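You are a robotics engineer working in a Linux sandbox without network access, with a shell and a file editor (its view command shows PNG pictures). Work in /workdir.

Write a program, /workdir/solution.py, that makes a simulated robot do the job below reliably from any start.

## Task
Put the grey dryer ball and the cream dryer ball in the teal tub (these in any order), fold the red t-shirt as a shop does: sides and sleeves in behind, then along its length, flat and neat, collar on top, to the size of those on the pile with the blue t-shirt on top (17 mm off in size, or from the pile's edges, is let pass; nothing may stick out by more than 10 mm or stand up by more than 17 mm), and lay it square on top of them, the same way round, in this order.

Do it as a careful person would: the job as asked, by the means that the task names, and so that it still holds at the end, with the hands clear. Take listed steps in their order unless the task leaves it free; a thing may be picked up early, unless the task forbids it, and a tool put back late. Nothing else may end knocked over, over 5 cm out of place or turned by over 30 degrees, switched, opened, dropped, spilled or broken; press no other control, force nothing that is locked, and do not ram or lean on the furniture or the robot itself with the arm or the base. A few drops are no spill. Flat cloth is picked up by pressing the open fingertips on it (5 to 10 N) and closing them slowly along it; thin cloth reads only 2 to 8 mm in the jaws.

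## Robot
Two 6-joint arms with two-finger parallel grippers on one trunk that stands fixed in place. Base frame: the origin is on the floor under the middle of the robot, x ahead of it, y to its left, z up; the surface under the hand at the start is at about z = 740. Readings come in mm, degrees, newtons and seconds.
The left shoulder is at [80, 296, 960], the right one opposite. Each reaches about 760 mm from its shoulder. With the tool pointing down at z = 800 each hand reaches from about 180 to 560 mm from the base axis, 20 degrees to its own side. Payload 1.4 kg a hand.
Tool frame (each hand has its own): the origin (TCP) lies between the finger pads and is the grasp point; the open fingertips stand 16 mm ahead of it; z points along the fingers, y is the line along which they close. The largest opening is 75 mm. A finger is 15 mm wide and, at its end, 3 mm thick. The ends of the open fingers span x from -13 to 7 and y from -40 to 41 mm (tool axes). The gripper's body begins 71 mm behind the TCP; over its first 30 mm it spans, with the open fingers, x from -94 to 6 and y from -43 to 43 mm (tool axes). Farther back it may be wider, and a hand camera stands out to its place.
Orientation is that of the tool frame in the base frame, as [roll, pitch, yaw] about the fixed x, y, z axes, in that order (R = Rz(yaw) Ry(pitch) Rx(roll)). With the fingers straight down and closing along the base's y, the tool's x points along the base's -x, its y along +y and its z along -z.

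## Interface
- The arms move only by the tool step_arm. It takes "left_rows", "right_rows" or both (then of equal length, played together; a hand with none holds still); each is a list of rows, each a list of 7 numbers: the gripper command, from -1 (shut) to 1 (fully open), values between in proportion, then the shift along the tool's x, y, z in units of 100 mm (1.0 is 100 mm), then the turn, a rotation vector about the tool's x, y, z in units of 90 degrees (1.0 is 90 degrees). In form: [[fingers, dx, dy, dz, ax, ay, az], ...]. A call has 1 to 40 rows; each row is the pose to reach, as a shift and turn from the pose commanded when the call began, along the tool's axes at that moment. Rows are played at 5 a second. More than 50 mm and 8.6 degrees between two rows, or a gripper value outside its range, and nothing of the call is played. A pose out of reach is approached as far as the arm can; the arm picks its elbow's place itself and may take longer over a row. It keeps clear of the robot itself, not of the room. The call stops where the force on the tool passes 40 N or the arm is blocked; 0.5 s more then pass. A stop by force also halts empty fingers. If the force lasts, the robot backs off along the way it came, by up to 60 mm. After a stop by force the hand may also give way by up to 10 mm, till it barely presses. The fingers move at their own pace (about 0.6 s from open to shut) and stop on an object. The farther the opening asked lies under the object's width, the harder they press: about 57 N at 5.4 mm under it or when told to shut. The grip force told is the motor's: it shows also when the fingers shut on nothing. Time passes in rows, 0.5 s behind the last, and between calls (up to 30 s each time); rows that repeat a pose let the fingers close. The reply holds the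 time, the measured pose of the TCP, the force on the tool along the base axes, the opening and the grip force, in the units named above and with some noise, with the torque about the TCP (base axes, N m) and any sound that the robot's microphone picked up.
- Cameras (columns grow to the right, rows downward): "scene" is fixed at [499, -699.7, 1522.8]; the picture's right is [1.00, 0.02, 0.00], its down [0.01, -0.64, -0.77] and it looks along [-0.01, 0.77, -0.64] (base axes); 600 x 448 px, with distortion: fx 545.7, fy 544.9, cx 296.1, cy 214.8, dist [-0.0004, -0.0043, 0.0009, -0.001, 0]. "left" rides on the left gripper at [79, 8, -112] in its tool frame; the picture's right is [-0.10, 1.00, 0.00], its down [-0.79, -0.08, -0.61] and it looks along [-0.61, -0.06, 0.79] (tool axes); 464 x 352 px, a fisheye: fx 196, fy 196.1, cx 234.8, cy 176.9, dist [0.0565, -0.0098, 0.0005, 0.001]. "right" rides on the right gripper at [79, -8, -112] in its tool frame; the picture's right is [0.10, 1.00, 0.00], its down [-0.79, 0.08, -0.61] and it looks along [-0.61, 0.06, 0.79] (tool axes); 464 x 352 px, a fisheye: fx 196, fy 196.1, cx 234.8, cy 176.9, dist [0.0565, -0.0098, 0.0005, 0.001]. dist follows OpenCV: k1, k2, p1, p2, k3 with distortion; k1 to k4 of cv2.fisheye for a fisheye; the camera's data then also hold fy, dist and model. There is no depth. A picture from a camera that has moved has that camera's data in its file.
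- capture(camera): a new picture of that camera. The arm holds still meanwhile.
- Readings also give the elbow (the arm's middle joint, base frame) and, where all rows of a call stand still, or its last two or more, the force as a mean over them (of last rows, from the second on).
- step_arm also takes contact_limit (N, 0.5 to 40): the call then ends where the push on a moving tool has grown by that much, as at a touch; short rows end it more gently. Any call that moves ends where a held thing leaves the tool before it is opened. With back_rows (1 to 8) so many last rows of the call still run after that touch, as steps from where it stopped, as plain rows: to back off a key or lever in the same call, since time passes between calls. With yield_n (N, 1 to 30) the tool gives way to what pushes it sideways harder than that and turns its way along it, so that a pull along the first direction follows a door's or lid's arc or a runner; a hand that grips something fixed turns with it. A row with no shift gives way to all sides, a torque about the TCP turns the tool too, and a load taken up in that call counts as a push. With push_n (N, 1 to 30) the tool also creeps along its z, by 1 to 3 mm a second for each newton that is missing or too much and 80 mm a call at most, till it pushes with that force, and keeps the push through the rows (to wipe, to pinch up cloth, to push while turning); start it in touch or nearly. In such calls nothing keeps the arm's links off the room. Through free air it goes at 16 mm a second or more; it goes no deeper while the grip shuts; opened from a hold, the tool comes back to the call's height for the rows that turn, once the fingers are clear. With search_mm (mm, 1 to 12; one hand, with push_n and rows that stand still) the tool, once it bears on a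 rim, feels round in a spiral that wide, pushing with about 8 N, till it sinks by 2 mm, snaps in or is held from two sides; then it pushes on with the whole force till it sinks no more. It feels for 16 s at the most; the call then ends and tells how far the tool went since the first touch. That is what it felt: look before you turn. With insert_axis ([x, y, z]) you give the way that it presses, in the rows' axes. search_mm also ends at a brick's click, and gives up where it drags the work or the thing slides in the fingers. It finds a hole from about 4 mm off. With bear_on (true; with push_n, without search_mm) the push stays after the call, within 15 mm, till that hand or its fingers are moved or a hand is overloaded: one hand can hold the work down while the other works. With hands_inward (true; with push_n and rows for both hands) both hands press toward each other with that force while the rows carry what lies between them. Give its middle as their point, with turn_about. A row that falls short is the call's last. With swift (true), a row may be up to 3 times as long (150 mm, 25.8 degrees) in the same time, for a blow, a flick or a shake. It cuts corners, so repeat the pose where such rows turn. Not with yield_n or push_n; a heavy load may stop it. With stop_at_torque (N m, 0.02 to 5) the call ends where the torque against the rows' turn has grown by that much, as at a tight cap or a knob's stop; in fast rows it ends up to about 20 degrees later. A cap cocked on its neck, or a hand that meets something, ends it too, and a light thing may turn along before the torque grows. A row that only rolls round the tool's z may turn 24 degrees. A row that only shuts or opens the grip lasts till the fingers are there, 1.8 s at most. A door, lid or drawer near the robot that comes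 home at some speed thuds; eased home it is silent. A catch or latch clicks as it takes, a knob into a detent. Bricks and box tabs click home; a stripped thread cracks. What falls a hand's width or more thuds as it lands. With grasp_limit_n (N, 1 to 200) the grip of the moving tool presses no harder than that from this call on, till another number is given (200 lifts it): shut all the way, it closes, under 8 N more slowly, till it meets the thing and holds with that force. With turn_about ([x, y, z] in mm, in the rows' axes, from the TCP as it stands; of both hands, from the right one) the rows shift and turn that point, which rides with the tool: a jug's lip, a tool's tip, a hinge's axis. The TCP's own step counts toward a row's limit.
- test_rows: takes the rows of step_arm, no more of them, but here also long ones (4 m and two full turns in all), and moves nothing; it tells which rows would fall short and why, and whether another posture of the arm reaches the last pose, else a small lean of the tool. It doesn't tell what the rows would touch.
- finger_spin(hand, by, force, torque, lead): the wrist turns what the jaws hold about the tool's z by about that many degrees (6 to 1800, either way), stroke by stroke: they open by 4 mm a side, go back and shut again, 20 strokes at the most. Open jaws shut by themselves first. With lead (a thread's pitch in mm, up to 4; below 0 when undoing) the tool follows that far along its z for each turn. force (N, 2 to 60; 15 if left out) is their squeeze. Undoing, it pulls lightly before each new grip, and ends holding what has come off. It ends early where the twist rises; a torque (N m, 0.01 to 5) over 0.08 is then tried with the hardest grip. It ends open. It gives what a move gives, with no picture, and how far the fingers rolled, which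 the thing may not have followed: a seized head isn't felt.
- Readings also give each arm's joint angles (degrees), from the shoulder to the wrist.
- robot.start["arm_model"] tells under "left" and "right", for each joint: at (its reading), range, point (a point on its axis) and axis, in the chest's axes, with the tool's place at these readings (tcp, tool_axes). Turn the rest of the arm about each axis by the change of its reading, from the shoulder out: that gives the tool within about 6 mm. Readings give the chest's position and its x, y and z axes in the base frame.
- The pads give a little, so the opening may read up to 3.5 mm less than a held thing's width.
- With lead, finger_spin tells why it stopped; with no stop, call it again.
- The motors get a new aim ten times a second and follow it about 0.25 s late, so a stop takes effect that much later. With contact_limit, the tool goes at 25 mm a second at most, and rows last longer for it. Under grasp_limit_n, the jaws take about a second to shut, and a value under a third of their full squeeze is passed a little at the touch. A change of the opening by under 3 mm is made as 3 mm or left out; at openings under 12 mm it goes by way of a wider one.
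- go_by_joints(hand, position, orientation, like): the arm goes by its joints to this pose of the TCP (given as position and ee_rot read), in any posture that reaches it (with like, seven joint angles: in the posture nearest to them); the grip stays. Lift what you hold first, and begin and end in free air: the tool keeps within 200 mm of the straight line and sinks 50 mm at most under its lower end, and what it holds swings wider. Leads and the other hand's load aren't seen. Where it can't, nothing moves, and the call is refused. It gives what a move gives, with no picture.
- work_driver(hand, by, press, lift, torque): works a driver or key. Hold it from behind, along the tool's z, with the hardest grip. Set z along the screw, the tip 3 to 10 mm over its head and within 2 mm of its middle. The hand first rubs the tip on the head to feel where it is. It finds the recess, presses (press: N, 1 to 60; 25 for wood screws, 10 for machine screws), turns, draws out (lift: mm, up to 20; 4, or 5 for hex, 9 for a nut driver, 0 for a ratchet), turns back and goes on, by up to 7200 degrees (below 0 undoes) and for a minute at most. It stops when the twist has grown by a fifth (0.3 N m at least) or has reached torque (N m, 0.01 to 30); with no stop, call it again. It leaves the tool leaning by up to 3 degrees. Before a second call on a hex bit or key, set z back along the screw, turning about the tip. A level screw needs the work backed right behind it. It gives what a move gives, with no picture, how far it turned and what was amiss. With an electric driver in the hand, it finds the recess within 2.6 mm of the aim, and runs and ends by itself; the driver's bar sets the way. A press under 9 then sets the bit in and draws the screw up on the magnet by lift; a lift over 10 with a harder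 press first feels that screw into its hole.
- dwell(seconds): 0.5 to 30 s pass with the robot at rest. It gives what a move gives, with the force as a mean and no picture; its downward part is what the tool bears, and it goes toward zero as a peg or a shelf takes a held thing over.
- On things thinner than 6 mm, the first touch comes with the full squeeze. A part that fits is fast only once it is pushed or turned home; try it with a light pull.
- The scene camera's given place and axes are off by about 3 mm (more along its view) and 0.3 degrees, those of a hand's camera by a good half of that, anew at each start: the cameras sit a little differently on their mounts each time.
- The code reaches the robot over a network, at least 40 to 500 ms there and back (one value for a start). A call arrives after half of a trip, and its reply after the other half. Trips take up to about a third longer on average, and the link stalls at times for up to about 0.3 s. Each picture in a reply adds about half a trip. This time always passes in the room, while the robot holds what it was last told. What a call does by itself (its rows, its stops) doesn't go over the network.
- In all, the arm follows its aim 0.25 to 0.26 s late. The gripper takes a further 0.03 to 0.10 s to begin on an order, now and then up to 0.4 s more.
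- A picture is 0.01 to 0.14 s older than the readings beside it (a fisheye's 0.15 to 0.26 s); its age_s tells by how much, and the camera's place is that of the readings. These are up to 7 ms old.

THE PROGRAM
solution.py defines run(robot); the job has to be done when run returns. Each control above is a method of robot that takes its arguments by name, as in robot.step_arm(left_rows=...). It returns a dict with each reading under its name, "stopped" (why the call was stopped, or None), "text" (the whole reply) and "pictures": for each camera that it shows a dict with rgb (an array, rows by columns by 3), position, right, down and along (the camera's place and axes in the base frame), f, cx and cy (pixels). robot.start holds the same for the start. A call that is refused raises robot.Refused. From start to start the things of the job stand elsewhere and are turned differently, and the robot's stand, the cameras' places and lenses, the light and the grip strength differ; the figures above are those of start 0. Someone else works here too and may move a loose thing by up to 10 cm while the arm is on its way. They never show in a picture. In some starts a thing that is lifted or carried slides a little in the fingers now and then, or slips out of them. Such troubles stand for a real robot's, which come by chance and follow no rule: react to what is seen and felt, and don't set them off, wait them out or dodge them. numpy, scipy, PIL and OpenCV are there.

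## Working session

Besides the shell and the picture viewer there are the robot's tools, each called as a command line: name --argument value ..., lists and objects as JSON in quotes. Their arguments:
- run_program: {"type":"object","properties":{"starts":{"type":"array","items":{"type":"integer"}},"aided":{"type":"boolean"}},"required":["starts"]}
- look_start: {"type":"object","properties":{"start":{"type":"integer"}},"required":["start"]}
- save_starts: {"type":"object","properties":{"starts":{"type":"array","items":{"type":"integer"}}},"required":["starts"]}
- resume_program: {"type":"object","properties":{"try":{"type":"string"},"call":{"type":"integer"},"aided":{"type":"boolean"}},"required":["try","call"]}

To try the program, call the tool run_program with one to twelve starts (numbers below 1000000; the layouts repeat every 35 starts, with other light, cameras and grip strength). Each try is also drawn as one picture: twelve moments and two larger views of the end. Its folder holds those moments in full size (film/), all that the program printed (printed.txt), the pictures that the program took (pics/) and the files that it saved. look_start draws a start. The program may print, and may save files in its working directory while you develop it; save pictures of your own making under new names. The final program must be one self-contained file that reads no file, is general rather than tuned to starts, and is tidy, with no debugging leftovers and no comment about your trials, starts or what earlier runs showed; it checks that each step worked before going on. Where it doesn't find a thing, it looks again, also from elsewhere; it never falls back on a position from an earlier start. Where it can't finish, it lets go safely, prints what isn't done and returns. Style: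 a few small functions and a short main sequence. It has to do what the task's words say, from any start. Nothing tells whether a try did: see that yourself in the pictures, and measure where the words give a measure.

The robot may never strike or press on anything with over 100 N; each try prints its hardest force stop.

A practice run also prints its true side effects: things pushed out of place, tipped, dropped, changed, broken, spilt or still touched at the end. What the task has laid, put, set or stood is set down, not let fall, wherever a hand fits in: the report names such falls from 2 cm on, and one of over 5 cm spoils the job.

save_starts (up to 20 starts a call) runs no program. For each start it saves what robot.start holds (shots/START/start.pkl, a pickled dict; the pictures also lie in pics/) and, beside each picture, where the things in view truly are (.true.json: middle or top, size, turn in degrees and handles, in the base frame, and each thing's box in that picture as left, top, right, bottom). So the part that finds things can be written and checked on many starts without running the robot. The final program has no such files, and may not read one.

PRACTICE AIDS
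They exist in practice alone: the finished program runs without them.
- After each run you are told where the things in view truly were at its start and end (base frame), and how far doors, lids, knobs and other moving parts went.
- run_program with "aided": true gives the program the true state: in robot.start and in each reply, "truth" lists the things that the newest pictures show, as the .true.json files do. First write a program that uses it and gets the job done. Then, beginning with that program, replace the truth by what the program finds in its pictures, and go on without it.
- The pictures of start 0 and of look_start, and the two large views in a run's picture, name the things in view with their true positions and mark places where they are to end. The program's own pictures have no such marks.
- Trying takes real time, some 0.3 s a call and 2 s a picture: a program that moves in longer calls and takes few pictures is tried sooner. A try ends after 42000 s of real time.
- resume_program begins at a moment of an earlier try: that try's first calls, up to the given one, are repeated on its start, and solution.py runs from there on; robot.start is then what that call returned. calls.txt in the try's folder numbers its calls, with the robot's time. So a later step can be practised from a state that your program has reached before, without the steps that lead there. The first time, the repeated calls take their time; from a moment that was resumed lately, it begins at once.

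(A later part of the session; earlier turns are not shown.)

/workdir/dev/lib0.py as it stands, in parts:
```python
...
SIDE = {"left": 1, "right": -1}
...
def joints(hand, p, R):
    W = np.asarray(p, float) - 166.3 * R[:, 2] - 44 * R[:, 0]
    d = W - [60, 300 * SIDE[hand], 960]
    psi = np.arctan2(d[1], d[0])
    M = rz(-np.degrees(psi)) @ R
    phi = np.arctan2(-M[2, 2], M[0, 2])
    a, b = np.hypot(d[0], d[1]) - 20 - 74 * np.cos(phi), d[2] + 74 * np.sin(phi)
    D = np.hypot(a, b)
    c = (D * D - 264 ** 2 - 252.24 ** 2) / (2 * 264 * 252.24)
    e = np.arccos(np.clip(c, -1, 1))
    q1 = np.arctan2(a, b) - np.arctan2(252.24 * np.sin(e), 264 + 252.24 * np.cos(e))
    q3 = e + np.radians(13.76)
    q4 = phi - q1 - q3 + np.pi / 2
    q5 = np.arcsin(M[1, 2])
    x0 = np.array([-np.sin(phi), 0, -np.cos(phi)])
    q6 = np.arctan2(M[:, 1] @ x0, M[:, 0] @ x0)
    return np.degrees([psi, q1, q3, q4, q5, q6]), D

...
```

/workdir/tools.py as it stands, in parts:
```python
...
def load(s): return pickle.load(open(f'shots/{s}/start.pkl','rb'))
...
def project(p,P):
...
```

```bash
cd /workdir; ls runs runs/*28; cat runs/*start28/printed.txt | cut -c1-220 | head -70
```

```text
runs:
003_start32
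004_start10
004_start16
004_start28

runs/004_start28:
cal.pkl
calls.txt
film
film.png
pics
printed.txt
solution.py
[1.5|4] go right at [ 282.8 -482.   997.5] err [ 2.8 -2.  -2.5] rot [-0.3  0.1  0.4] F [ 2.1 -1.6  0.6] w 75.0 gf 0.1 stop None
[2.9|7] go left at [301.8 249.9 978.5] err [ 1.8 -0.1 -1.5] rot [0.6 0.1 0.1] F [ 2.4 -1.4 -1.1] w 75.0 gf 0.1 stop None
[-32.   12.   91.3  76.7   0.    0. ] 402.51338217525324
[4.8|10] go left at [299.5 150.  980. ] err [-0.5  0.   0. ] rot [-0.3 -0.4  0.7] F [-3.9  2.5 -2.2] w 75.0 gf 0.1 stop None
[-40.8  39.   47.5  93.6   0.    0. ] 494.08755512592455
[6.7|16] go left at [345.4  64.4 995.5] err [-4.6 14.4 -4.5] rot [-1.5 -1.3  1.9] F [-3.5  3.4 -3. ] w 75.0 gf 0.1 stop None
[-30.5  39.3  69.9  70.8   0.   -0. ] 455.6514562759384
[8.7|22] go left at [390.9 116.6 900.1] err [-9.1 16.6  0.1] rot [-0.5 -0.9  1.6] F [ 3.5 -1.8  1.4] w 75.0 gf 0.1 stop None
[-39.8  26.5 107.2  46.3   0.    0. ] 354.03074637344815
[10.7|27] go left at [290.7 117.1 822.2] err [-9.3 17.1 -7.8] rot [0.1 0.3 1.9] F [ 4.  -1.4 -0.4] w 75.0 gf 0.0 stop None
[-51.3  40.8  83.8  55.4   0.    0. ] 422.827491778629
[12.7|33] go left at [292.2  15.8 825.8] err [-7.8 15.8 -4.2] rot [-0.6 -0.2  1.8] F [-3.3  5.1  0.5] w 75.0 gf 0.1 stop None
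[-64.6  55.5  57.2  67.3   0.    0. ] 479.68533043284236
[14.6|38] go left at [245.2 -85.9 828.1] err [-4.8 14.1 -1.9] rot [-0.9 -0.5  1.6] F [-2.2  7.1  0.7] w 75.0 gf 0.1 stop None
[-67.1  45.1  76.1  38.8  -0.   -0. ] 441.76158325008464
[16.5|44] go left at [ 247.4 -134.7  820.7] err [-2.6 15.3 -9.3] rot [0.6 0.1 2.1] F [ 0.6 -0.1  0.1] w 75.0 gf 0.1 stop None
[-41.4  59.1  50.5  70.5   0.    0. ] 490.00693400564126
[18.9|51] go left at [392.5  16.4 829.4] err [-7.5 16.4 -0.6] rot [-0.7 -0.8  1.4] F [-5.8  5.3 -1. ] w 75.0 gf 0.1 stop None
[-21.   48.6  70.   61.5   0.   -0. ] 455.4107696565213
[20.9|57] go left at [438.  169.5 819.9] err [-12.   19.5 -10.1] rot [0.3 0.3 1.4] F [ 1.   1.5 -0.4] w 75.0 gf 0.1 stop None
[-17.1  45.7  75.1  59.2   0.   41. ] 443.96106914000205
[23.5|63] go left at [437.7 169.  820.2] err [-12.3  19.   -9.8] rot [0.3 0.6 0.8] F [ 3.4 -0.7 -0.9] w 75.0 gf 0.0 stop None
[-15.   39.1  86.7  54.2   0.   84. ] 415.0850696631814
[26.4|73] go left at [437.2 168.1 820.9] err [-12.8  18.1  -9.1] rot [0.2 0.6 0.8] F [ 4.3 -2.  -1. ] w 75.0 gf 0.0 stop None
[-21.   48.6  70.   61.5   0.   -0. ] 455.4107696565213
[30.5|83] go left at [440.1 170.5 827.2] err [-9.9 20.5 -2.8] rot [-0.3 -0.6  2.1] F [-8.3  2.7 -0.1] w 75.0 gf 0.1 stop None
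[-25.   45.7  75.1  59.2   0.  -41. ] 443.96106914000205
[33.0|90] go left at [439.  169.5 820.7] err [-11.   19.5  -9.3] rot [0.1 0.4 1.9] F [ 6.  -2.  -1.6] w 75.0 gf 0.0 stop None
[-27.   39.1  86.7  54.2   0.  -84. ] 415.0850696631814
[36.0|99] go left at [438.  170.1 820.7] err [-12.   20.1  -9.3] rot [0.2 0.6 2.2] F [ 4.  -2.2 -0.9] w 75.0 gf 0.0 stop None
[-21.   48.6  70.   61.5   0.   -0. ] 455.4107696565213
[40.1|112] go left at [439.3 168.1 828. ] err [-10.7  18.1  -2. ] rot [-0.3 -0.5  1. ] F [-6.8  2.5  0.7] w 75.0 gf 0.1 stop None
[-12.3  45.7  74.4  44.9  -0.   -0. ] 445.7430683663476
[42.0|117] go left at [505.  221.1 818.8] err [-15.   21.1 -11.2] rot [0.3 0.8 1.3] F [-3.1 -0.1 -1. ] w 75.0 gf 0.0 stop None
[-21.8  48.   73.5  28.6   0.    0. ] 447.8042523260647
[43.9|124] go left at [550.5 123.9 830.9] err [-9.5 23.9  0.9] rot [-0.4 -0.5  1.9] F [-7.3  1.6  1. ] w 75.0 gf 0.1 stop None
[-32.1  54.1  67.4  16.5   0.    0. ] 460.64122430506876
[45.9|129] go left at [561.9   5.4 830.2] err [-8.1 25.4  0.2] rot [-0.3 -0.1  1.9] F [-7.4  4.4  0.9] w 75.0 gf 0.1 stop None
[-34.3  46.6  76.   27.4   0.    0. ] 441.98208887601197
[48.2|136] go left at [494.5  21.4 821.9] err [-5.5 21.4 -8.1] rot [-0.1 -0.   1.7] F [ 8.4 -4.2 -1.3] w 75.0 gf 0.0 stop None
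[-30.5  19.6 120.2  10.1   0.   -0. ] 309.0772769778681
[50.3|142] go left at [389.1 116.7 822.2] err [-10.9  16.7  -7.8] rot [0.1 0.3 1.3] F [ 4.3 -2.8 -0.5] w 75.0 gf 0.0 stop None
[-21.7  15.7 143.8 -24.2  -6.2  73.8] 218.37782627537155
[53.9|152] go left at [389.5 117.6 823.8] err [-10.5  17.6  -6.2] rot [0.2 0.  1.3] F [ 2.2 -1.1  2. ] w 75.0 gf 0.1 stop None
[-30.5  19.6 120.2  10.1   0.   -0. ] 309.0772769778681
[57.8|164] go left at [390.1 118.2 826.9] err [-9.9 18.2 -3.1] rot [-0.7 -0.3  1.7] F [0.2 0.1 0.1] w 75.0 gf 0.0 stop None
[-39.2  15.7 143.8 -24.2   6.2 -73.8] 218.3778262753716
[61.2|174] go left at [391.9 118.6 825.4] err [-8.1 18.6 -4.6] rot [-0.3 -0.1  2. ] F [ 1.2 -0.9  1.2] w 75.0 gf 0.0 stop None
[-30.5  60.   37.3  97.7  -0.   -0. ] 505.39414567319454
[65.5|187] go left at [397.2 113.4 891.9] err [-2.8 13.4 -8.1] rot [-1.6 -3.7  0.2] F [-3.2 -0.9 -2.2] w 75.0 gf 0.1 stop None
[-34.6  61.2  13.8 125.1  -0.    0. ] 520.2355013698185
[67.0|192] go left at [395.1 114.2 890.6] err [  45.1   14.2 -109.4] rot [-4.2 -7.3  4.4] F [ 3.7 -2.3  0.5] w 75.0 gf 0.0 stop None
[-32.   12.   91.3  76.7   0.    0. ] 402.51338217525324
[68.8|197] go left at [335.  162.9 867.4] err [  35.    12.9 -112.6] rot [-2.5 -4.8  4.7] F [ 5.4 -3.6 -1.1] w 75.0 gf 0.0 stop None
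[71.9|204] go left at [285.4 491.3 870. ] err [   5.4   11.3 -130. ] rot [-2.6 -5.4  4.6] F [-1.9 -2.5 -0.9] w 75.0 gf 0.0 stop None
[73.9|209] go right at [ 296.2 -251.5  980.1] err [-3.8 -1.5  0.1] rot [0.1 0.2 0.1] F [-4.5 -0.5 -2.1] w 75.0 gf 0.1 stop None
[32.  12.  91.3 76.7  0.  -0. ] 402.51338217525324
[75.7|214] go right at [ 299.9 -150.5  979.3] err [-0.1 -0.5 -0.7] rot [ 0.3 -0.1 -0.3] F [-5.6 -3.5 -3.5] w 75.0 gf 0.0 stop None
[40.8 39.  47.5 93.6  0.  -0. ] 494.08755512592455
[77.6|219] go right at [343.2 -66.8 996.2] err [ -6.8 -16.8  -3.8] rot [ 0.8 -0.9 -1.7] F [-5.5 -4.9 -4.1] w 75.0 gf 0.0 stop None
[30.5 39.3 69.9 70.8  0.   0. ] 455.6514562759384
[79.7|224] go right at [ 390.2 -116.8  899.5] err [ -9.8 -16.8  -0.5] rot [ 0.4 -0.9 -1.5] F [-4.2 -1.5  0.2] w 75.0 gf 0.1 stop None
[ 39.8  26.5 107.2  46.3   0.   -0. ] 354.03074637344815
[81.8|231] go right at [ 291.2 -116.2  824. ] err [ -8.8 -16.2  -6. ] rot [-0.3  0.2 -1.4] F [ 6.3  3.7 -1.8] w 75.0 gf 0.0 stop None
[51.3 40.8 83.8 55.4  0.  -0. ] 422.827491778629
[83.8|236] go right at [292.3 -15.7 826.2] err [ -7.7 -15.7  -3.8] rot [ 0.7 -0.7 -1.6] F [-3.5 -5.2 -0.4] w 75.0 gf 0.1 stop None
[64.6 55.5 57.2 67.3  0.  -0. ] 479.68533043284236
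[85.6|242] go right at [246.6  87.1 827.6] err [ -3.4 -12.9  -2.4] rot [ 0.9 -0.6 -1.5] F [-3.6 -8.7  0.4] w 75.0 gf 0.0 stop None
[67.1 45.1 76.1 38.8  0.   0. ] 441.76158325008464
[87.4|248] go right at [247.5 134.7 820.5] err [ -2.5 -15.3  -9.5] rot [-0.6 -0.1 -1.7] F [ 4.4  7.2 -0.3] w 75.0 gf 0.0 stop None
```

```bash
cd /workdir; cat > calan.py <<'EOF'
from tools import *
import sys
from scipy.optimize import least_squares
from scipy.spatial.transform import Rotation as Rot
from scipy.ndimage import map_coordinates, distance_transform_edt
np.set_printoptions(precision=1,suppress=True,linewidth=200)
half=np.array([[0,0],[0,166.5],[263.5,166.5],[249.5,205],[338,262],[348.5,252.5],[375.4,209],[399.5,165.5],[437,73.6],[443,63],[451.5,54],[440.5,34],[436,9],[436,0]])
poly=np.vstack([half,half[-2:0:-1]*[1,-1]])
def dense(poly,step=4):
    P=[];N=[]
    for a,b in zip(poly,np.roll(poly,-1,0)):
        L=np.linalg.norm(b-a); n=max(1,int(L/step)); d=(b-a)/L
        for t in (np.arange(n)+.5)/n: P.append(a+(b-a)*t); N.append([-d[1],d[0]])
    return np.array(P),np.array(N)
P0,N0=dense(poly)
def moved(p,v,about):
    R=Rot.from_rotvec(np.radians(v[3:])).as_matrix(); q=dict(p)
    q['position']=about+v[:3]+R@(np.asarray(p['position'])-about)
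    for k in ('right','down','along'): q[k]=R@np.asarray(p[k])
    return q
def fit(p,x0,yc,about):
    im=cv2.GaussianBlur(p['rgb'].astype(np.float32),(0,0),0.7)
    red=(im[...,0]-im[...,1])/(im[...,0]+im[...,1]+10); g=im[...,1]
    P=np.c_[P0+[x0,yc],np.full(len(P0),742.5)]; N=np.c_[N0,np.zeros(len(P0))]
    v=np.zeros(6)
    for rad in (30,30,16,8,4,3):
        q=moved(p,v,about); uv=project(q,P); t=project(q,P+np.c_[N0[:,1],-N0[:,0],np.zeros(len(P0))])-uv
        n=np.c_[-t[:,1],t[:,0]]; n/=np.linalg.norm(n,axis=1)[:,None]; n*=np.sign(((project(q,P+N)-uv)*n).sum(1))[:,None]
        s=np.arange(-rad-4,rad+4.01,.5); S=uv[:,None]+n[:,None]*s[None,:,None]
        r=map_coordinates(red,[S[...,1],S[...,0]],order=1,cval=-1); G=map_coordinates(g,[S[...,1],S[...,0]],order=1,cval=0)
        ok=(r[:,:-16]>0.3)&(r[:,16:]<0.2)&(r[:,16:]>-.5)&(G[:,16:]>70)&(r[:,7:-9]>0.2)
        gr=np.where(ok,G[:,9:-7]-G[:,7:-9],0); k=gr.argmax(1); good=gr.max(1)>5
        good&=np.hypot(*(uv-[p['cx'],p['cy']]).T)<215
        E=uv+n*s[k+8][:,None]
        if good.sum()<15: return None,0,0
        f=lambda v:np.r_[((project(moved(p,v,about),P[good])-E[good])*n[good]).sum(1),v[:3]/20,v[3:]/8]
        res=least_squares(f,v,loss='soft_l1',f_scale=1); v=res.x
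    return v,good.sum(),np.sqrt(np.mean(res.fun**2))
if __name__=='__main__':
  out={}
  for s in (28,10,16):
    D=pickle.load(open(f'runs/004_start{s}/cal.pkl','rb')); out[s]=[]
    for d in D['data']:
        h=d['h']; tcp=np.array(d['read'][h+'_position'])
        v,n,e=fit(d['pic'],D['x0'],D['yc'],tcp)
        if v is None: continue
        q=np.array(d['read'][h+'_joint angles'])[[0,1,3,4,5,6]]
        R=Rot.from_euler('xyz',d['read'][h+'_ee_rot'],degrees=True).as_matrix()
        out[s].append((h,q,tcp,R,v,n,e))
        if s==28 or (s==10 and h=='left'): print(s,h[0],q.round(0),'dp',v[:3],'rot',v[3:],'tool',R.T@v[:3],R.T@v[3:],n,round(e,1))
  pickle.dump(out,open('calfit.pkl','wb'))
EOF
python3 calan.py
```

```text
28 l [32. 11. 92. 76. 90.  1.] dp [-0.   4.2  1.9] rot [2.3 1.3 1.5] tool [ 2.2  3.6 -2. ] [-1.4  2.3 -1.5] 206 0.3
28 l [39. 32. 60. 86. 90.  0.] dp [2.5 6.3 1.1] rot [2.7 1.  1.4] tool [ 2.   6.5 -1.2] [-1.5  2.5 -1.4] 267 0.3
28 l [29. 34. 78. 67. 90.  0.] dp [1.1 4.8 2.2] rot [2.3 1.8 1.2] tool [ 1.3  4.8 -2.2] [-1.2  2.7 -1.2] 235 0.4
28 l [ 38.  24. 113.  43.  90.   0.] dp [ 5.6  9.3 -2.6] rot [2.1 0.9 1.5] tool [ 1.3 10.8  2.5] [-1.1  2.1 -1.5] 97 0.2
28 l [50. 37. 91. 51. 90.  1.] dp [ 8.  11.6 -0.8] rot [3.1 0.7 1.4] tool [ 3.6 13.6  0.7] [-1.4  2.8 -1.3] 180 0.3
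28 l [64. 50. 67. 62. 90.  1.] dp [ 5.6 10.  -5.7] rot [ 4.  -0.6  1.6] tool [6.4 9.5 5.6] [-2.4  3.3 -1.5] 101 0.1
28 l [67. 43. 82. 36. 91.  2.] dp [ 8.4 19.  -6. ] rot [4.5 0.6 1. ] tool [14.9 15.6  1.2] [-1.6  4.4 -0.5] 101 0.2
28 l [40. 52. 63. 64. 90.  0.] dp [6.1 8.9 0.1] rot [2.8 1.4 1.3] tool [ 1.1 10.7 -0.1] [-1.2  2.9 -1.3] 156 0.2
28 l [19. 46. 78. 57. 90. -0.] dp [2.  4.5 3.7] rot [2.  2.6 1.5] tool [-0.4  4.9 -3.6] [-1.   3.1 -1.5] 210 0.5
28 l [15. 43. 82. 55. 90. 40.] dp [1.9 1.8 2.9] rot [1.6 2.7 1.3] tool [-2.4  0.9 -2.9] [-2.6  1.8 -1.3] 156 0.4
28 l [13. 37. 93. 51. 90. 83.] dp [4.1 1.5 1.7] rot [1.3 3.1 1.2] tool [-2.9 -3.3 -1.8] [-3.4 -0.2 -1.2] 134 0.2
28 l [19. 44. 79. 57. 90. -0.] dp [3.  5.2 3.2] rot [1.8 2.4 1.7] tool [-1.2  5.9 -3.1] [-0.9  2.8 -1.6] 223 0.5
28 l [ 23.  43.  82.  55.  90. -41.] dp [1.7 7.4 0.3] rot [1.4 1.9 1.6] tool [ 5.9  4.8 -0.3] [ 1.1  2.1 -1.7] 150 0.6
28 l [ 25.  37.  93.  51.  90. -84.] dp [ 1.4  9.2 -0.2] rot [2.1 2.1 1.6] tool [ 9.1 -1.7  0.2] [ 2.7  1.3 -1.6] 230 0.6
28 l [19. 44. 78. 57. 90. -1.] dp [2.3 3.1 3.6] rot [1.8 2.5 1.3] tool [-1.2  3.7 -3.6] [-0.9  2.9 -1.3] 215 0.4
28 l [10. 43. 82. 41. 90. -1.] dp [-1.5  1.5 -0.9] rot [1.1 2.8 1.6] tool [1.9 1.2 0.5] [-0.9  2.9 -1.4] 189 0.4
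28 l [20. 44. 82. 24. 90. -0.] dp [-0.4  6.  -4.9] rot [1.6 2.6 1.8] tool [4.6 5.5 3. ] [-1.5  3.  -1.3] 201 0.5
28 l [30. 49. 77. 12. 90.  0.] dp [-3.9  7.5 -6.9] rot [3.1 2.  3.4] tool [9.9 4.6 0.3] [-3.5  3.3 -1.4] 169 0.4
28 l [33. 44. 84. 23. 90.  0.] dp [ 4.1  9.5 -7.1] rot [2.5 2.5 1.9] tool [ 5.  10.2  5.3] [-1.6  3.5 -1.3] 179 0.5
28 l [ 29.  18. 125.   8.  90.   0.] dp [ 1.7  6.5 -6.4] rot [1.8 2.3 1.4] tool [4.6 6.5 4.7] [-1.1  2.9 -0.9] 243 0.4
28 l [ 20.  14. 148. -27.  83.  73.] dp [  3.5   5.  -10.4] rot [1.4 2.5 1.3] tool [-4.7  7.9  7.8] [-3.  -0.4 -0.9] 212 0.3
28 l [ 29.  16. 126.   7.  90.   0.] dp [ 2.9  8.1 -6.5] rot [1.7 2.3 1.7] tool [4.4 8.6 4.8] [-1.2  2.8 -1.3] 247 0.4
28 l [ 38.  14. 148. -27.  96. -73.] dp [ 4.  12.1 -9.5] rot [2.2 2.2 1.3] tool [13.9 -6.   5.1] [ 2.7  2.  -0.2] 222 0.5
28 l [29. 50. 56. 85. 91. -1.] dp [6.1 3.5 3.5] rot [2.4 1.8 1.2] tool [-2.8  6.1 -4.1] [-1.   2.8 -1.4] 191 0.3
28 l [29. 50. 56. 85. 91. -1.] dp [5.9 3.5 3.3] rot [2.5 1.8 1.2] tool [-2.6  6.  -3.9] [-1.   2.8 -1.4] 192 0.3
28 l [ 27.  17. 110.  47.  90.  -1.] dp [ 0.3  4.8 -1.3] rot [1.8 1.8 1.2] tool [2.1 4.3 1.1] [-0.9  2.4 -1.1] 135 0.2
28 r [32. 12. 92. 76. 90.  0.] dp [-1.1 -6.5  5.7] rot [-1.4  0.7  2.4] tool [ 4.3 -4.9 -5.7] [ 0.8  1.3 -2.4] 223 0.3
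28 r [39. 32. 60. 87. 90.  0.] dp [ 3.2 -7.   4.5] rot [-1.6  0.7  2.3] tool [ 1.8 -7.4 -4.5] [ 0.8  1.6 -2.3] 293 0.2
28 r [29. 34. 78. 66. 90.  0.] dp [ 2.5 -6.   3.8] rot [-1.3  1.3  2.4] tool [ 0.6 -6.5 -3.8] [ 0.4  1.8 -2.5] 220 0.2
28 r [ 38.  24. 112.  44.  90.   0.] dp [ 4.9 -7.9  2.5] rot [-1.4  1.   2.4] tool [ 1.1 -9.3 -2.5] [ 0.5  1.6 -2.4] 145 0.2
28 r [51. 37. 92. 51. 90.  1.] dp [ 7.  -9.1  3. ] rot [-1.6  0.5  2.6] tool [  2.4 -11.2  -3. ] [ 0.6  1.5 -2.6] 142 0.2
28 r [64. 50. 67. 62. 90.  1.] dp [ 5.3 -4.7 -3. ] rot [-2.3 -0.8  1.8] tool [ 1.9 -6.8  3. ] [ 1.8  1.7 -1.9] 90 0.1
28 r [67. 43. 82. 35. 91.  1.] dp [  6.5 -12.1  -0. ] rot [-3.4 -0.4  2.3] tool [  7.8 -10.9  -2.7] [ 0.9  2.9 -2.8] 144 0.2
28 r [40. 53. 62. 64. 90.  0.] dp [ 6.5 -7.   2.9] rot [-1.9  1.2  2.4] tool [-0.5 -9.5 -2.9] [ 0.6  2.1 -2.4] 172 0.4
28 r [19. 46. 78. 57. 90. -0.] dp [ 3.1 -5.6  3.3] rot [-1.1  2.1  2.3] tool [-1.1 -6.4 -3.3] [ 0.3  2.3 -2.2] 193 0.5
28 r [15. 43. 82. 56. 90. 40.] dp [-1.3 -4.4  2.6] rot [-1.   1.8  2.5] tool [-0.7 -4.5 -2.6] [ 1.7  1.2 -2.5] 169 0.2
28 r [13. 37. 93. 50. 90. 83.] dp [-2.7 -3.5  0.3] rot [-1.   1.9  2.7] tool [-2.4 -3.7 -0.3] [ 2.1 -0.3 -2.7] 154 0.3
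28 r [19. 44. 78. 57. 90. -0.] dp [ 3.4 -5.9  4. ] rot [-1.   1.7  2.2] tool [-1.3 -6.7 -4. ] [ 0.4  2.  -2.2] 214 0.5
28 r [ 23.  43.  83.  55.  90. -41.] dp [ 4.7 -5.   1.7] rot [-0.8  1.7  2.2] tool [ 2.5 -6.4 -1.8] [-1.1  1.5 -2.2] 181 0.4
28 r [ 25.  36.  94.  50.  90. -84.] dp [ 3.9 -2.3  0.4] rot [-1.   1.7  2.1] tool [ 3.4 -3.  -0.4] [-1.9  0.4 -2.1] 228 0.4
28 r [19. 44. 78. 57. 90. -1.] dp [ 2.8 -4.2  4. ] rot [-1.1  1.8  2.4] tool [-1.2 -4.9 -3.9] [ 0.4  2.  -2.5] 211 0.5
28 r [10. 43. 81. 41. 90. -1.] dp [-0.1 -3.5  0. ] rot [-1.4  2.   2.1] tool [ 0.8 -3.4 -0.2] [ 0.4  2.2 -2.3] 198 0.5
28 r [20. 44. 81. 24. 90. -0.] dp [-0.3 -3.9 -0.6] rot [-2.8  1.4  1.2] tool [ 1.7 -3.5 -0.3] [ 1.2  2.3 -2.1] 185 0.5
28 r [30. 49. 77. 12. 90.  0.] dp [-4.4 -3.4 -2.5] rot [-4.2 -0.1 -1.1] tool [ 5.8 -0.7 -1.8] [ 3.4  2.1 -1.6] 158 0.4
28 r [33. 44. 83. 23. 90.  0.] dp [-2.8 -2.4 -2. ] rot [-3.7  0.2 -0.1] tool [ 4.2 -0.5 -0.1] [ 2.7  2.2 -1.4] 167 0.4
28 r [ 29.  18. 125.   8.  90.  -0.] dp [ 1.3 -6.5 -1.2] rot [-2.5  1.1  2.1] tool [ 2.4 -6.2  0. ] [ 0.4  2.1 -2.6] 236 0.3
28 r [ 20.  14. 148. -27.  83.  73.] dp [-1.3 -4.9 -8.9] rot [-2.8  0.6  1.5] tool [-2.  -9.3  3.8] [ 2.  -0.1 -2.6] 240 0.4
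28 r [ 28.  17. 126.   7.  90.   0.] dp [ 1.6 -7.8 -1.2] rot [-2.3  0.9  1.9] tool [ 2.6 -7.6 -0.2] [ 0.4  1.9 -2.4] 243 0.4
28 r [ 38.  14. 148. -27.  97. -73.] dp [ 5.  -3.4 -1.7] rot [-3.2  0.9  1.7] tool [ 5.2 -1.6  3.2] [-2.2  0.9 -2.8] 214 0.4
28 r [29. 50. 56. 86. 90. -1.] dp [ 4.2 -4.7  4.9] rot [-0.7  1.2  2.6] tool [-0.2 -6.3 -5. ] [ 0.6  1.4 -2.5] 164 0.2
28 r [29. 50. 56. 86. 90. -1.] dp [ 4.4 -4.8  4.6] rot [-0.8  1.3  2.5] tool [-0.4 -6.4 -4.7] [ 0.6  1.5 -2.5] 164 0.2
28 r [ 27.  17. 111.  47.  90.  -1.] dp [ 1.1 -6.6  0.9] rot [-1.1  1.   2.6] tool [ 1.9 -6.4 -1.1] [ 0.3  1.4 -2.6] 170 0.3
10 l [32. 12. 91. 77. 90.  0.] dp [-0.9 -7.   4.9] rot [-0.2 -4.7 -0.1] tool [-2.9 -6.5 -4.9] [-2.3 -4.1  0.1] 232 0.2
10 l [40. 31. 61. 87. 90.  0.] dp [ -3.3 -10.    3.9] rot [-0.6 -4.7 -0.1] tool [-3.8 -9.9 -3.9] [-2.5 -4.   0.1] 299 0.3
10 l [29. 34. 78. 67. 90. -0.] dp [-0.3 -7.5  4. ] rot [-0.1 -4.6 -0.3] tool [-3.5 -6.7 -3.9] [-2.1 -4.1  0.4] 240 0.3
10 l [ 39.  24. 113.  43.  90.   0.] dp [ 0.4 -8.  -0.2] rot [-1.2 -5.  -0.3] tool [-5.3 -6.   0.2] [-2.1 -4.6  0.4] 138 0.3
10 l [51. 37. 92. 51. 90.  1.] dp [  0.4 -11.2   1.5] rot [-1.8 -4.3 -0.5] tool [-8.9 -6.9 -1.3] [-2.1 -4.2  0.5] 160 0.3
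10 l [64. 50. 68. 62. 90.  1.] dp [-1.4 -8.8  5.8] rot [-2.2 -2.9 -1.3] tool [-7.3 -5.3 -5.7] [-1.6 -3.3  1.3] 98 0.1
10 l [67. 43. 83. 35. 90.  2.] dp [ -3.4 -13.4   2.9] rot [-1.7 -3.6  0.1] tool [-11.1  -8.7   1. ] [-2.4 -3.1  0.8] 156 0.2
10 l [40. 53. 63. 64. 90.  1.] dp [ -0.2 -10.3   1.3] rot [-0.9 -4.4 -0.4] tool [-6.5 -8.  -1.2] [-2.2 -3.9  0.4] 194 0.4
10 l [19. 46. 78. 57. 90. -0.] dp [ 1.5 -4.5  3.7] rot [ 0.8 -4.2 -0.3] tool [-2.9 -3.7 -3.8] [-2.1 -3.7  0.3] 216 0.4
10 l [15. 43. 82. 55. 90. 40.] dp [-0.3 -4.1  2.2] rot [ 1.3 -4.2 -0.6] tool [ 2.  -3.6 -2.2] [ 0.6 -4.4  0.6] 150 0.3
10 l [13. 37. 93. 51. 90. 83.] dp [ 0.5 -2.8  0.4] rot [ 1.5 -4.6 -1. ] tool [ 2.4 -1.5 -0.4] [ 3.8 -3.   1. ] 130 0.3
10 l [19. 44. 78. 57. 90.  0.] dp [ 1.2 -3.7  4. ] rot [ 0.8 -4.  -0.1] tool [-2.4 -3.2 -3.9] [-2.1 -3.5  0.1] 216 0.4
10 l [ 23.  43.  82.  55.  90. -41.] dp [ 1.6 -5.   4. ] rot [-0.1 -4.3 -0.1] tool [-5.2 -0.8 -4. ] [-3.8 -1.9  0.1] 161 0.4
10 l [ 25.  36.  94.  50.  90. -84.] dp [ 2.8 -7.2  6.4] rot [-0.2 -4.1 -0.2] tool [-5.9  4.9 -6.4] [-3.9  1.2  0.2] 227 0.4
10 l [19. 44. 78. 57. 90. -1.] dp [ 1.2 -5.7  3.6] rot [ 0.7 -4.1 -0.7] tool [-3.1 -4.9 -3.5] [-2.1 -3.6  0.7] 223 0.4
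10 l [10. 43. 82. 41. 90. -1.] dp [-0.3 -3.4  6.4] rot [ 1.4 -4.1  0.3] tool [-1.9 -3.4 -6.1] [-2.1 -3.8  0.3] 191 0.4
10 l [20. 44. 82. 24. 90. -0.] dp [-3.4 -4.5 11.6] rot [ 0.7 -4.2  1.1] tool [ -4.4  -5.4 -10.8] [-2.4 -3.8  0.1] 197 0.5
10 l [31. 49. 77. 12. 90.  0.] dp [-10.6  -8.9  11.9] rot [ 0.8 -4.3  2.9] tool [ -4.6 -13.1 -11.8] [-4.1 -3.3 -0.2] 163 0.5
10 l [33. 44. 84. 23. 90.  0.] dp [ -7.2 -11.7   9.8] rot [ 0.7 -4.8  2.4] tool [ -5.1 -13.8  -8.3] [-3.9 -3.7 -0.5] 183 0.4
10 l [ 29.  18. 125.   7.  90.  -0.] dp [-0.6 -6.6  8.5] rot [-0.1 -4.1  0.6] tool [-6.6 -6.1 -6. ] [-1.9 -3.7  0.4] 257 0.4
10 l [ 20.  14. 148. -27.  83.  73.] dp [-6.3 -2.   9.6] rot [ 0.5 -4.3  0.9] tool [ 4.2 -4.4 -9.9] [ 3.  -3.   1.2] 194 0.2
10 l [ 28.  16. 126.   6.  89.   0.] dp [ 0.5 -4.7 10.3] rot [-0.5 -4.1  1.2] tool [-7.6 -4.  -7.4] [-1.9 -3.9 -0.3] 260 0.4
10 l [ 38.  14. 148. -28.  97. -73.] dp [-6.1 -4.  15.1] rot [-1.  -3.3  1. ] tool [ -7.9   7.1 -12.9] [-3.6  0.6 -0.2] 260 0.5
10 l [29. 50. 56. 88. 91. -1.] dp [ 1.4 -8.6 -0.1] rot [ 0.  -4.4 -0.9] tool [-5.4 -6.7 -1.3] [-2.4 -3.8  0.4] 151 0.2
10 l [29. 50. 56. 87. 91. -1.] dp [ 2.2 -8.  -0.8] rot [-0.1 -4.4 -0.9] tool [-5.9 -5.8 -0.7] [-2.3 -3.9  0.3] 150 0.3
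10 l [ 27.  17. 110.  46.  90.  -1.] dp [ 0.4 -6.9  6.6] rot [ 0.  -4.5 -0.4] tool [-4.2 -5.9 -6.2] [-2.1 -4.   0.6] 221 0.3
```

```bash
cd /workdir; cat > calan2.py <<'EOF'
from calan import *
exec(open('dev/lib0.py').read())
def rx(a): c,s=np.cos(a),np.sin(a); return np.array([[1,0,0],[0,c,-s],[0,s,c]])
def ry(a): c,s=np.cos(a),np.sin(a); return np.array([[c,0,s],[0,1,0],[-s,0,c]])
def rzz(a): c,s=np.cos(a),np.sin(a); return np.array([[c,-s,0],[s,c,0],[0,0,1]])
def fk(h,q,pts=False):
    q=np.radians(q); R=rzz(q[0]); p2=np.array([60,300*SIDE[h],960.])+R@[20,0,0]
    R=R@ry(q[1]); p3=p2+R@[0,0,264]
    R=R@ry(q[2]-np.pi/2); p4=p3+R@[245,0,60]
    R=R@ry(q[3]); W=p4+R@[74,0,0]
    R=R@rzz(q[4])@ry(np.pi/2)@rzz(q[5])
    p=W+R@[44,0,166.3]
    return (p,R,p2,p3,p4,W) if pts else (p,R)
def torques(h,q):
    p,R,p2,p3,p4,W=fk(h,q,True); u=rzz(np.radians(q[0]))[:,0]
    ms=[(1.2,(p2+p3)/2),(1.2,(p3+p4)/2),(.5,(p4+W)/2),(1.,W+R[:,2]*60)]
    t=lambda o,k:sum(m*(c-o)@u for m,c in ms[k:])/1000
    return np.array([t(p2,0),t(p3,1),t(p4,2)])
if __name__=='__main__':
  out=pickle.load(open('calfit.pkl','rb'))
  for s in out:
    for h in SIDE:
        D=[d for d in out[s] if d[0]==h and d[5]>=130]
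        Q=[joints(h,d[2],d[3])[0] for d in D]
        chk=max(np.abs(fk(h,q)[1]-d[3]).max()*100+np.abs(fk(h,q)[0]-d[2]).max() for q,d in zip(Q,D))
        T=[torques(h,q) for q in Q]
        def res(v,mode):
            r=[]
            for q,t,d in zip(Q,T,D):
                dq=v[:6].copy()
                if mode>=1: dq[1:4]+=v[12:15]*t
                p,R=fk(h,q+dq); p=p+R@v[6:9]; R=R@Rot.from_rotvec(np.radians(v[9:12])).as_matrix()
                if mode>=2: p=p+v[15:18]
                r.append(np.r_[p-d[2]-d[4][:3], 3*(np.degrees(Rot.from_matrix(R@d[3].T).as_rotvec())-d[4][3:])])
            return np.r_[np.ravel(r),v[6:9]/1.5,v[9:12]/.3,v[12:15]/5,v[15:18]/5]
        for mode in (0,1,2):
            f=least_squares(res,np.zeros(18),args=(mode,),loss='soft_l1',f_scale=2); r=f.fun[:-12].reshape(-1,6)
            print(s,h,mode,round(chk,2),'rms',np.sqrt((r**2).mean(0)),'dq',f.x[:6],'cam',f.x[6:12],'sag',f.x[12:15],f.x[15:])
EOF
python3 calan2.py
```

```text
28 left 0 278.39 rms [ 13.9  27.4   6.4  79.1  41.1 188.5] dq [ 0.8 -2.3  3.5  2.6  1.4 -0.4] cam [-25.9  -3.5   2.3   0.3  -0.8   0. ] sag [0. 0. 0.] [0. 0. 0.]
28 left 1 278.39 rms [ 13.5  22.    5.9  78.8  40.8 188.6] dq [ 0.3 -5.5 -0.7  4.8  2.2 -1. ] cam [-38.4  -2.4  11.5   1.1  -2.4   0. ] sag [ 1.3 10.  14. ] [0. 0. 0.]
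28 left 2 278.39 rms [ 12.7  23.6   5.5  79.7  41.5 188.2] dq [ 0.4 -8.   0.5  4.9  1.8 -0.8] cam [-34.4  -3.5   4.9   0.7  -1.7   0. ] sag [2.3 9.2 8.3] [  6.2  -1.5 -13.1]
28 right 0 278.36 rms [ 14.5  24.7   4.8  74.9  39.6 181. ] dq [-0.3 -1.8  2.6  3.4 -1.9 -2.8] cam [-25.2   2.2   1.6  -1.   -2.3  -0. ] sag [0. 0. 0.] [0. 0. 0.]
28 right 1 278.36 rms [ 13.6  18.    5.   75.2  39.3 180.8] dq [-0.2 -7.1 -0.4  5.5 -2.9 -2.5] cam [-43.8   3.5  11.3  -2.   -4.1   0. ] sag [ 2.3 10.8 12.3] [0. 0. 0.]
28 right 2 278.36 rms [ 12.1  20.    4.6  75.4  40.  180.7] dq [ 0.1 -8.4  0.8  4.7 -2.4 -2.3] cam [-38.8   6.8   9.9  -1.5  -3.4  -0. ] sag [ 2.8 10.4 10.9] [ 8.1 -3.5 -2.7]
10 left 0 278.53 rms [ 10.5  25.7   6.2  77.   40.4 179.2] dq [ 0.1 -3.2  4.4  0.5  2.   0.1] cam [-26.1 -12.8   1.4  -0.3  -5.5   0.1] sag [0. 0. 0.] [0. 0. 0.]
10 left 1 278.53 rms [ 12.2  17.8   4.8  78.4  42.3 178.4] dq [ -0.8 -10.2   0.5   0.6   1.8  -0.7] cam [-42.9  -5.9  11.6  -0.5  -5.7   0. ] sag [ 2.9 16.   4.3] [0. 0. 0.]
10 left 2 278.53 rms [ 13.4  17.2   4.6  78.3  41.6 178.6] dq [-0.4 -7.2 -1.4  1.6  2.  -0.3] cam [-44.7  -2.7   8.   -0.3  -5.9   0. ] sag [ 2.5 13.3  3.4] [-14.1  -0.1  -0.2]
10 right 0 278.94 rms [ 13.   24.7   5.1  75.6  38.8 180. ] dq [ 0.3 -1.7  2.9  2.9 -2.6 -1.4] cam [-27.6   6.6   2.5  -0.2  -5.1  -0. ] sag [0. 0. 0.] [0. 0. 0.]
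10 right 1 278.94 rms [ 13.2  18.6   4.2  77.1  40.2 179.4] dq [ 0.7 -8.6 -0.   2.8 -2.4 -1.1] cam [-41.5   3.6  13.7  -0.1  -4.7  -0. ] sag [ 2.9 13.1  8.1] [0. 0. 0.]
10 right 2 278.94 rms [ 12.9  18.9   4.2  76.9  40.2 179.4] dq [ 0.8 -8.1 -0.   2.6 -2.3 -1. ] cam [-41.2   4.5  14.6  -0.   -4.7  -0. ] sag [ 2.7 12.7  9.2] [ 0.2 -2.2  2.2]
16 left 0 278.35 rms [ 11.6  32.    3.4  81.7  42.1 185. ] dq [ 1.2 -0.9  2.   0.8  1.7  1.4] cam [-13.  -10.5   1.8   3.4  -1.4   0.1] sag [0. 0. 0.] [0. 0. 0.]
16 left 1 278.35 rms [ 11.8  24.8   3.1  81.4  42.1 184.9] dq [ 0.4 -4.9 -1.1  3.1  2.4  0.7] cam [-28.9  -6.7   9.6   4.   -3.4   0. ] sag [1.9 9.3 7.5] [0. 0. 0.]
16 left 2 278.35 rms [ 12.5  27.    3.3  82.3  43.2 184.6] dq [ 0.5 -4.7 -1.5  2.2  1.6  0.8] cam [-23.   -4.6   4.2   3.2  -1.5   0.1] sag [1.8 7.8 5.1] [-3.8  1.6 -8.6]
16 right 0 279.06 rms [ 11.5  34.    4.7  77.4  40.1 180. ] dq [-1.5 -2.   3.1 -0.6 -0.1 -2. ] cam [-9.1 11.7  0.8 -1.  -1.2 -0.1] sag [0. 0. 0.] [0. 0. 0.]
16 right 1 279.06 rms [ 12.4  27.9   3.7  77.4  40.6 179.9] dq [-0.7 -7.1  1.5  0.6 -0.5 -1.2] cam [-21.6   6.3   9.1  -1.3  -2.1  -0.1] sag [2.6 7.4 9.2] [0. 0. 0.]
16 right 2 279.06 rms [ 11.3  29.4   4.   77.3  40.8 179.9] dq [-0.7 -5.5  0.6  1.  -0.2 -1.1] cam [-20.1   9.4   5.4  -1.   -1.7  -0.1] sag [2.1 5.4 8.5] [-2.8 -6.3 -3.9]
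```

```bash
cd /workdir; sed -i 's/q6 = np.arctan2(M\[:, 1\] @ x0/q6 = np.arctan2(-M[:, 1] @ x0/' dev/lib0.py; python3 calan2.py
```

```text
28 left 0 0.0 rms [2.7 3.1 3.  1.2 0.9 1.2] dq [ 0.7  2.6 -3.1  3.1  0.8 -0.7] cam [ 0.4 -0.9 -4.9 -0.2  0.2  0. ] sag [0. 0. 0.] [0. 0. 0.]
28 left 1 0.0 rms [2.3 2.9 1.6 1.3 1.5 1.2] dq [ 0.7  4.6 -3.8  3.   0.8 -0.7] cam [ 1.2 -0.7 -4.8 -0.2  0.3  0. ] sag [-1.8  1.   3.1] [0. 0. 0.]
28 left 2 0.0 rms [1.9 1.1 1.4 1.  0.8 1.2] dq [ 0.7 -1.9  1.7  2.7  0.8 -0.7] cam [ 1.1 -1.7 -2.  -0.3  0.   0. ] sag [ 0.8 -1.1  5. ] [15.3 -6.  -5.6]
28 right 0 0.0 rms [2.2 2.6 1.5 1.4 1.  2. ] dq [-0.1  1.5 -2.   2.3 -0.6 -2.6] cam [-0.2 -1.7 -4.   0.  -0.   0. ] sag [0. 0. 0.] [0. 0. 0.]
28 right 1 0.0 rms [2.  2.6 1.  1.4 1.2 2. ] dq [-0.1  2.2 -2.1  2.4 -0.6 -2.6] cam [ 0.2 -1.7 -3.1  0.   0.   0. ] sag [-0.7 -0.1  4.9] [0. 0. 0.]
28 right 2 0.0 rms [1.8 1.3 1.1 1.3 1.1 2. ] dq [ 0.3 -1.3  0.5  2.3 -0.6 -2.1] cam [-0.4 -1.4 -1.2  0.1 -0.1  0. ] sag [ 0.6 -0.5  5.6] [ 9.5  0.5 -2.7]
10 left 0 0.0 rms [2.5 3.1 2.5 2.  1.2 1.8] dq [-1.6 -2.1  2.9 -4.1  2.2 -1.1] cam [ 0.5  0.2 -2.1 -0.2 -0.5 -0. ] sag [0. 0. 0.] [0. 0. 0.]
10 left 1 0.0 rms [2.2 3.1 2.  1.7 1.5 1.8] dq [-1.7 -4.6  3.7 -3.7  2.2 -1.2] cam [-0.5  0.3  0.7 -0.2 -0.5 -0. ] sag [ 1.9 -1.1  5.3] [0. 0. 0.]
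10 left 2 0.0 rms [1.9 1.3 1.6 1.2 0.8 1.6] dq [-0.4 -2.   1.2 -3.   2.3  0.1] cam [ 0.3  0.6 -2.8  0.  -0.2 -0. ] sag [ 1.1 -2.1  5. ] [-12.7  -4.9  -2.7]
10 right 0 0.0 rms [1.7 1.2 1.  1.5 1.  1.7] dq [ 1.  -0.   0.3 -1.1 -2.2 -1.1] cam [ 1.   1.  -0.8 -0.  -0.2 -0. ] sag [0. 0. 0.] [0. 0. 0.]
10 right 1 0.0 rms [1.5 1.3 1.  1.3 1.2 1.7] dq [ 1.  -0.8  0.3 -1.  -2.2 -1.1] cam [ 0.7  0.9  0.7 -0.  -0.1 -0. ] sag [0.4 0.3 4.2] [0. 0. 0.]
10 right 2 0.0 rms [1.5 1.4 1.  1.2 1.2 1.7] dq [ 0.8 -1.4  0.6 -0.8 -2.2 -1.2] cam [ 0.7  1.   0.2 -0.1 -0.1 -0. ] sag [0.7 0.  4.2] [ 0.3  1.6 -2.1]
16 left 0 0.0 rms [2.1 0.9 1.3 1.1 1.2 1.2] dq [ 1.1  0.8 -0.4  0.2 -2.3  1.4] cam [ 0.3  1.  -0.8 -0.4 -0.2 -0. ] sag [0. 0. 0.] [0. 0. 0.]
16 left 1 0.0 rms [2.  0.9 1.1 1.  1.4 1.2] dq [ 1.1  1.  -0.3  0.3 -2.3  1.4] cam [ 0.5  1.3 -0.3 -0.5 -0.2 -0. ] sag [-0.2 -0.5  2.6] [0. 0. 0.]
16 left 2 0.0 rms [1.9 0.9 1.1 1.1 1.3 1.2] dq [ 1.  -0.2  0.2  0.7 -2.4  1.3] cam [ 0.2  1.2 -1.4 -0.5 -0.1 -0. ] sag [ 0.3 -0.9  2.2] [ 2.   0.  -4.3]
16 right 0 0.0 rms [1.9 1.3 1.6 1.5 1.1 1.3] dq [-0.6 -0.4  0.8 -1.2  0.9 -0.9] cam [ 3.5  1.8 -2.2 -0.  -0.  -0. ] sag [0. 0. 0.] [0. 0. 0.]
16 right 1 0.0 rms [1.9 1.3 1.3 1.3 1.3 1.3] dq [-0.6 -1.8  1.5 -1.   0.9 -0.9] cam [ 3.2  1.8 -0.3 -0.   0.  -0. ] sag [ 1.  -1.3  3.8] [0. 0. 0.]
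16 right 2 0.0 rms [1.5 1.3 1.3 1.4 1.3 1.2] dq [-0.4 -1.   0.8 -0.8  0.9 -0.7] cam [ 3.1  1.6 -1.4  0.   0.1 -0. ] sag [ 0.8 -1.2  3.5] [-1.5 -2.6 -1. ]
```

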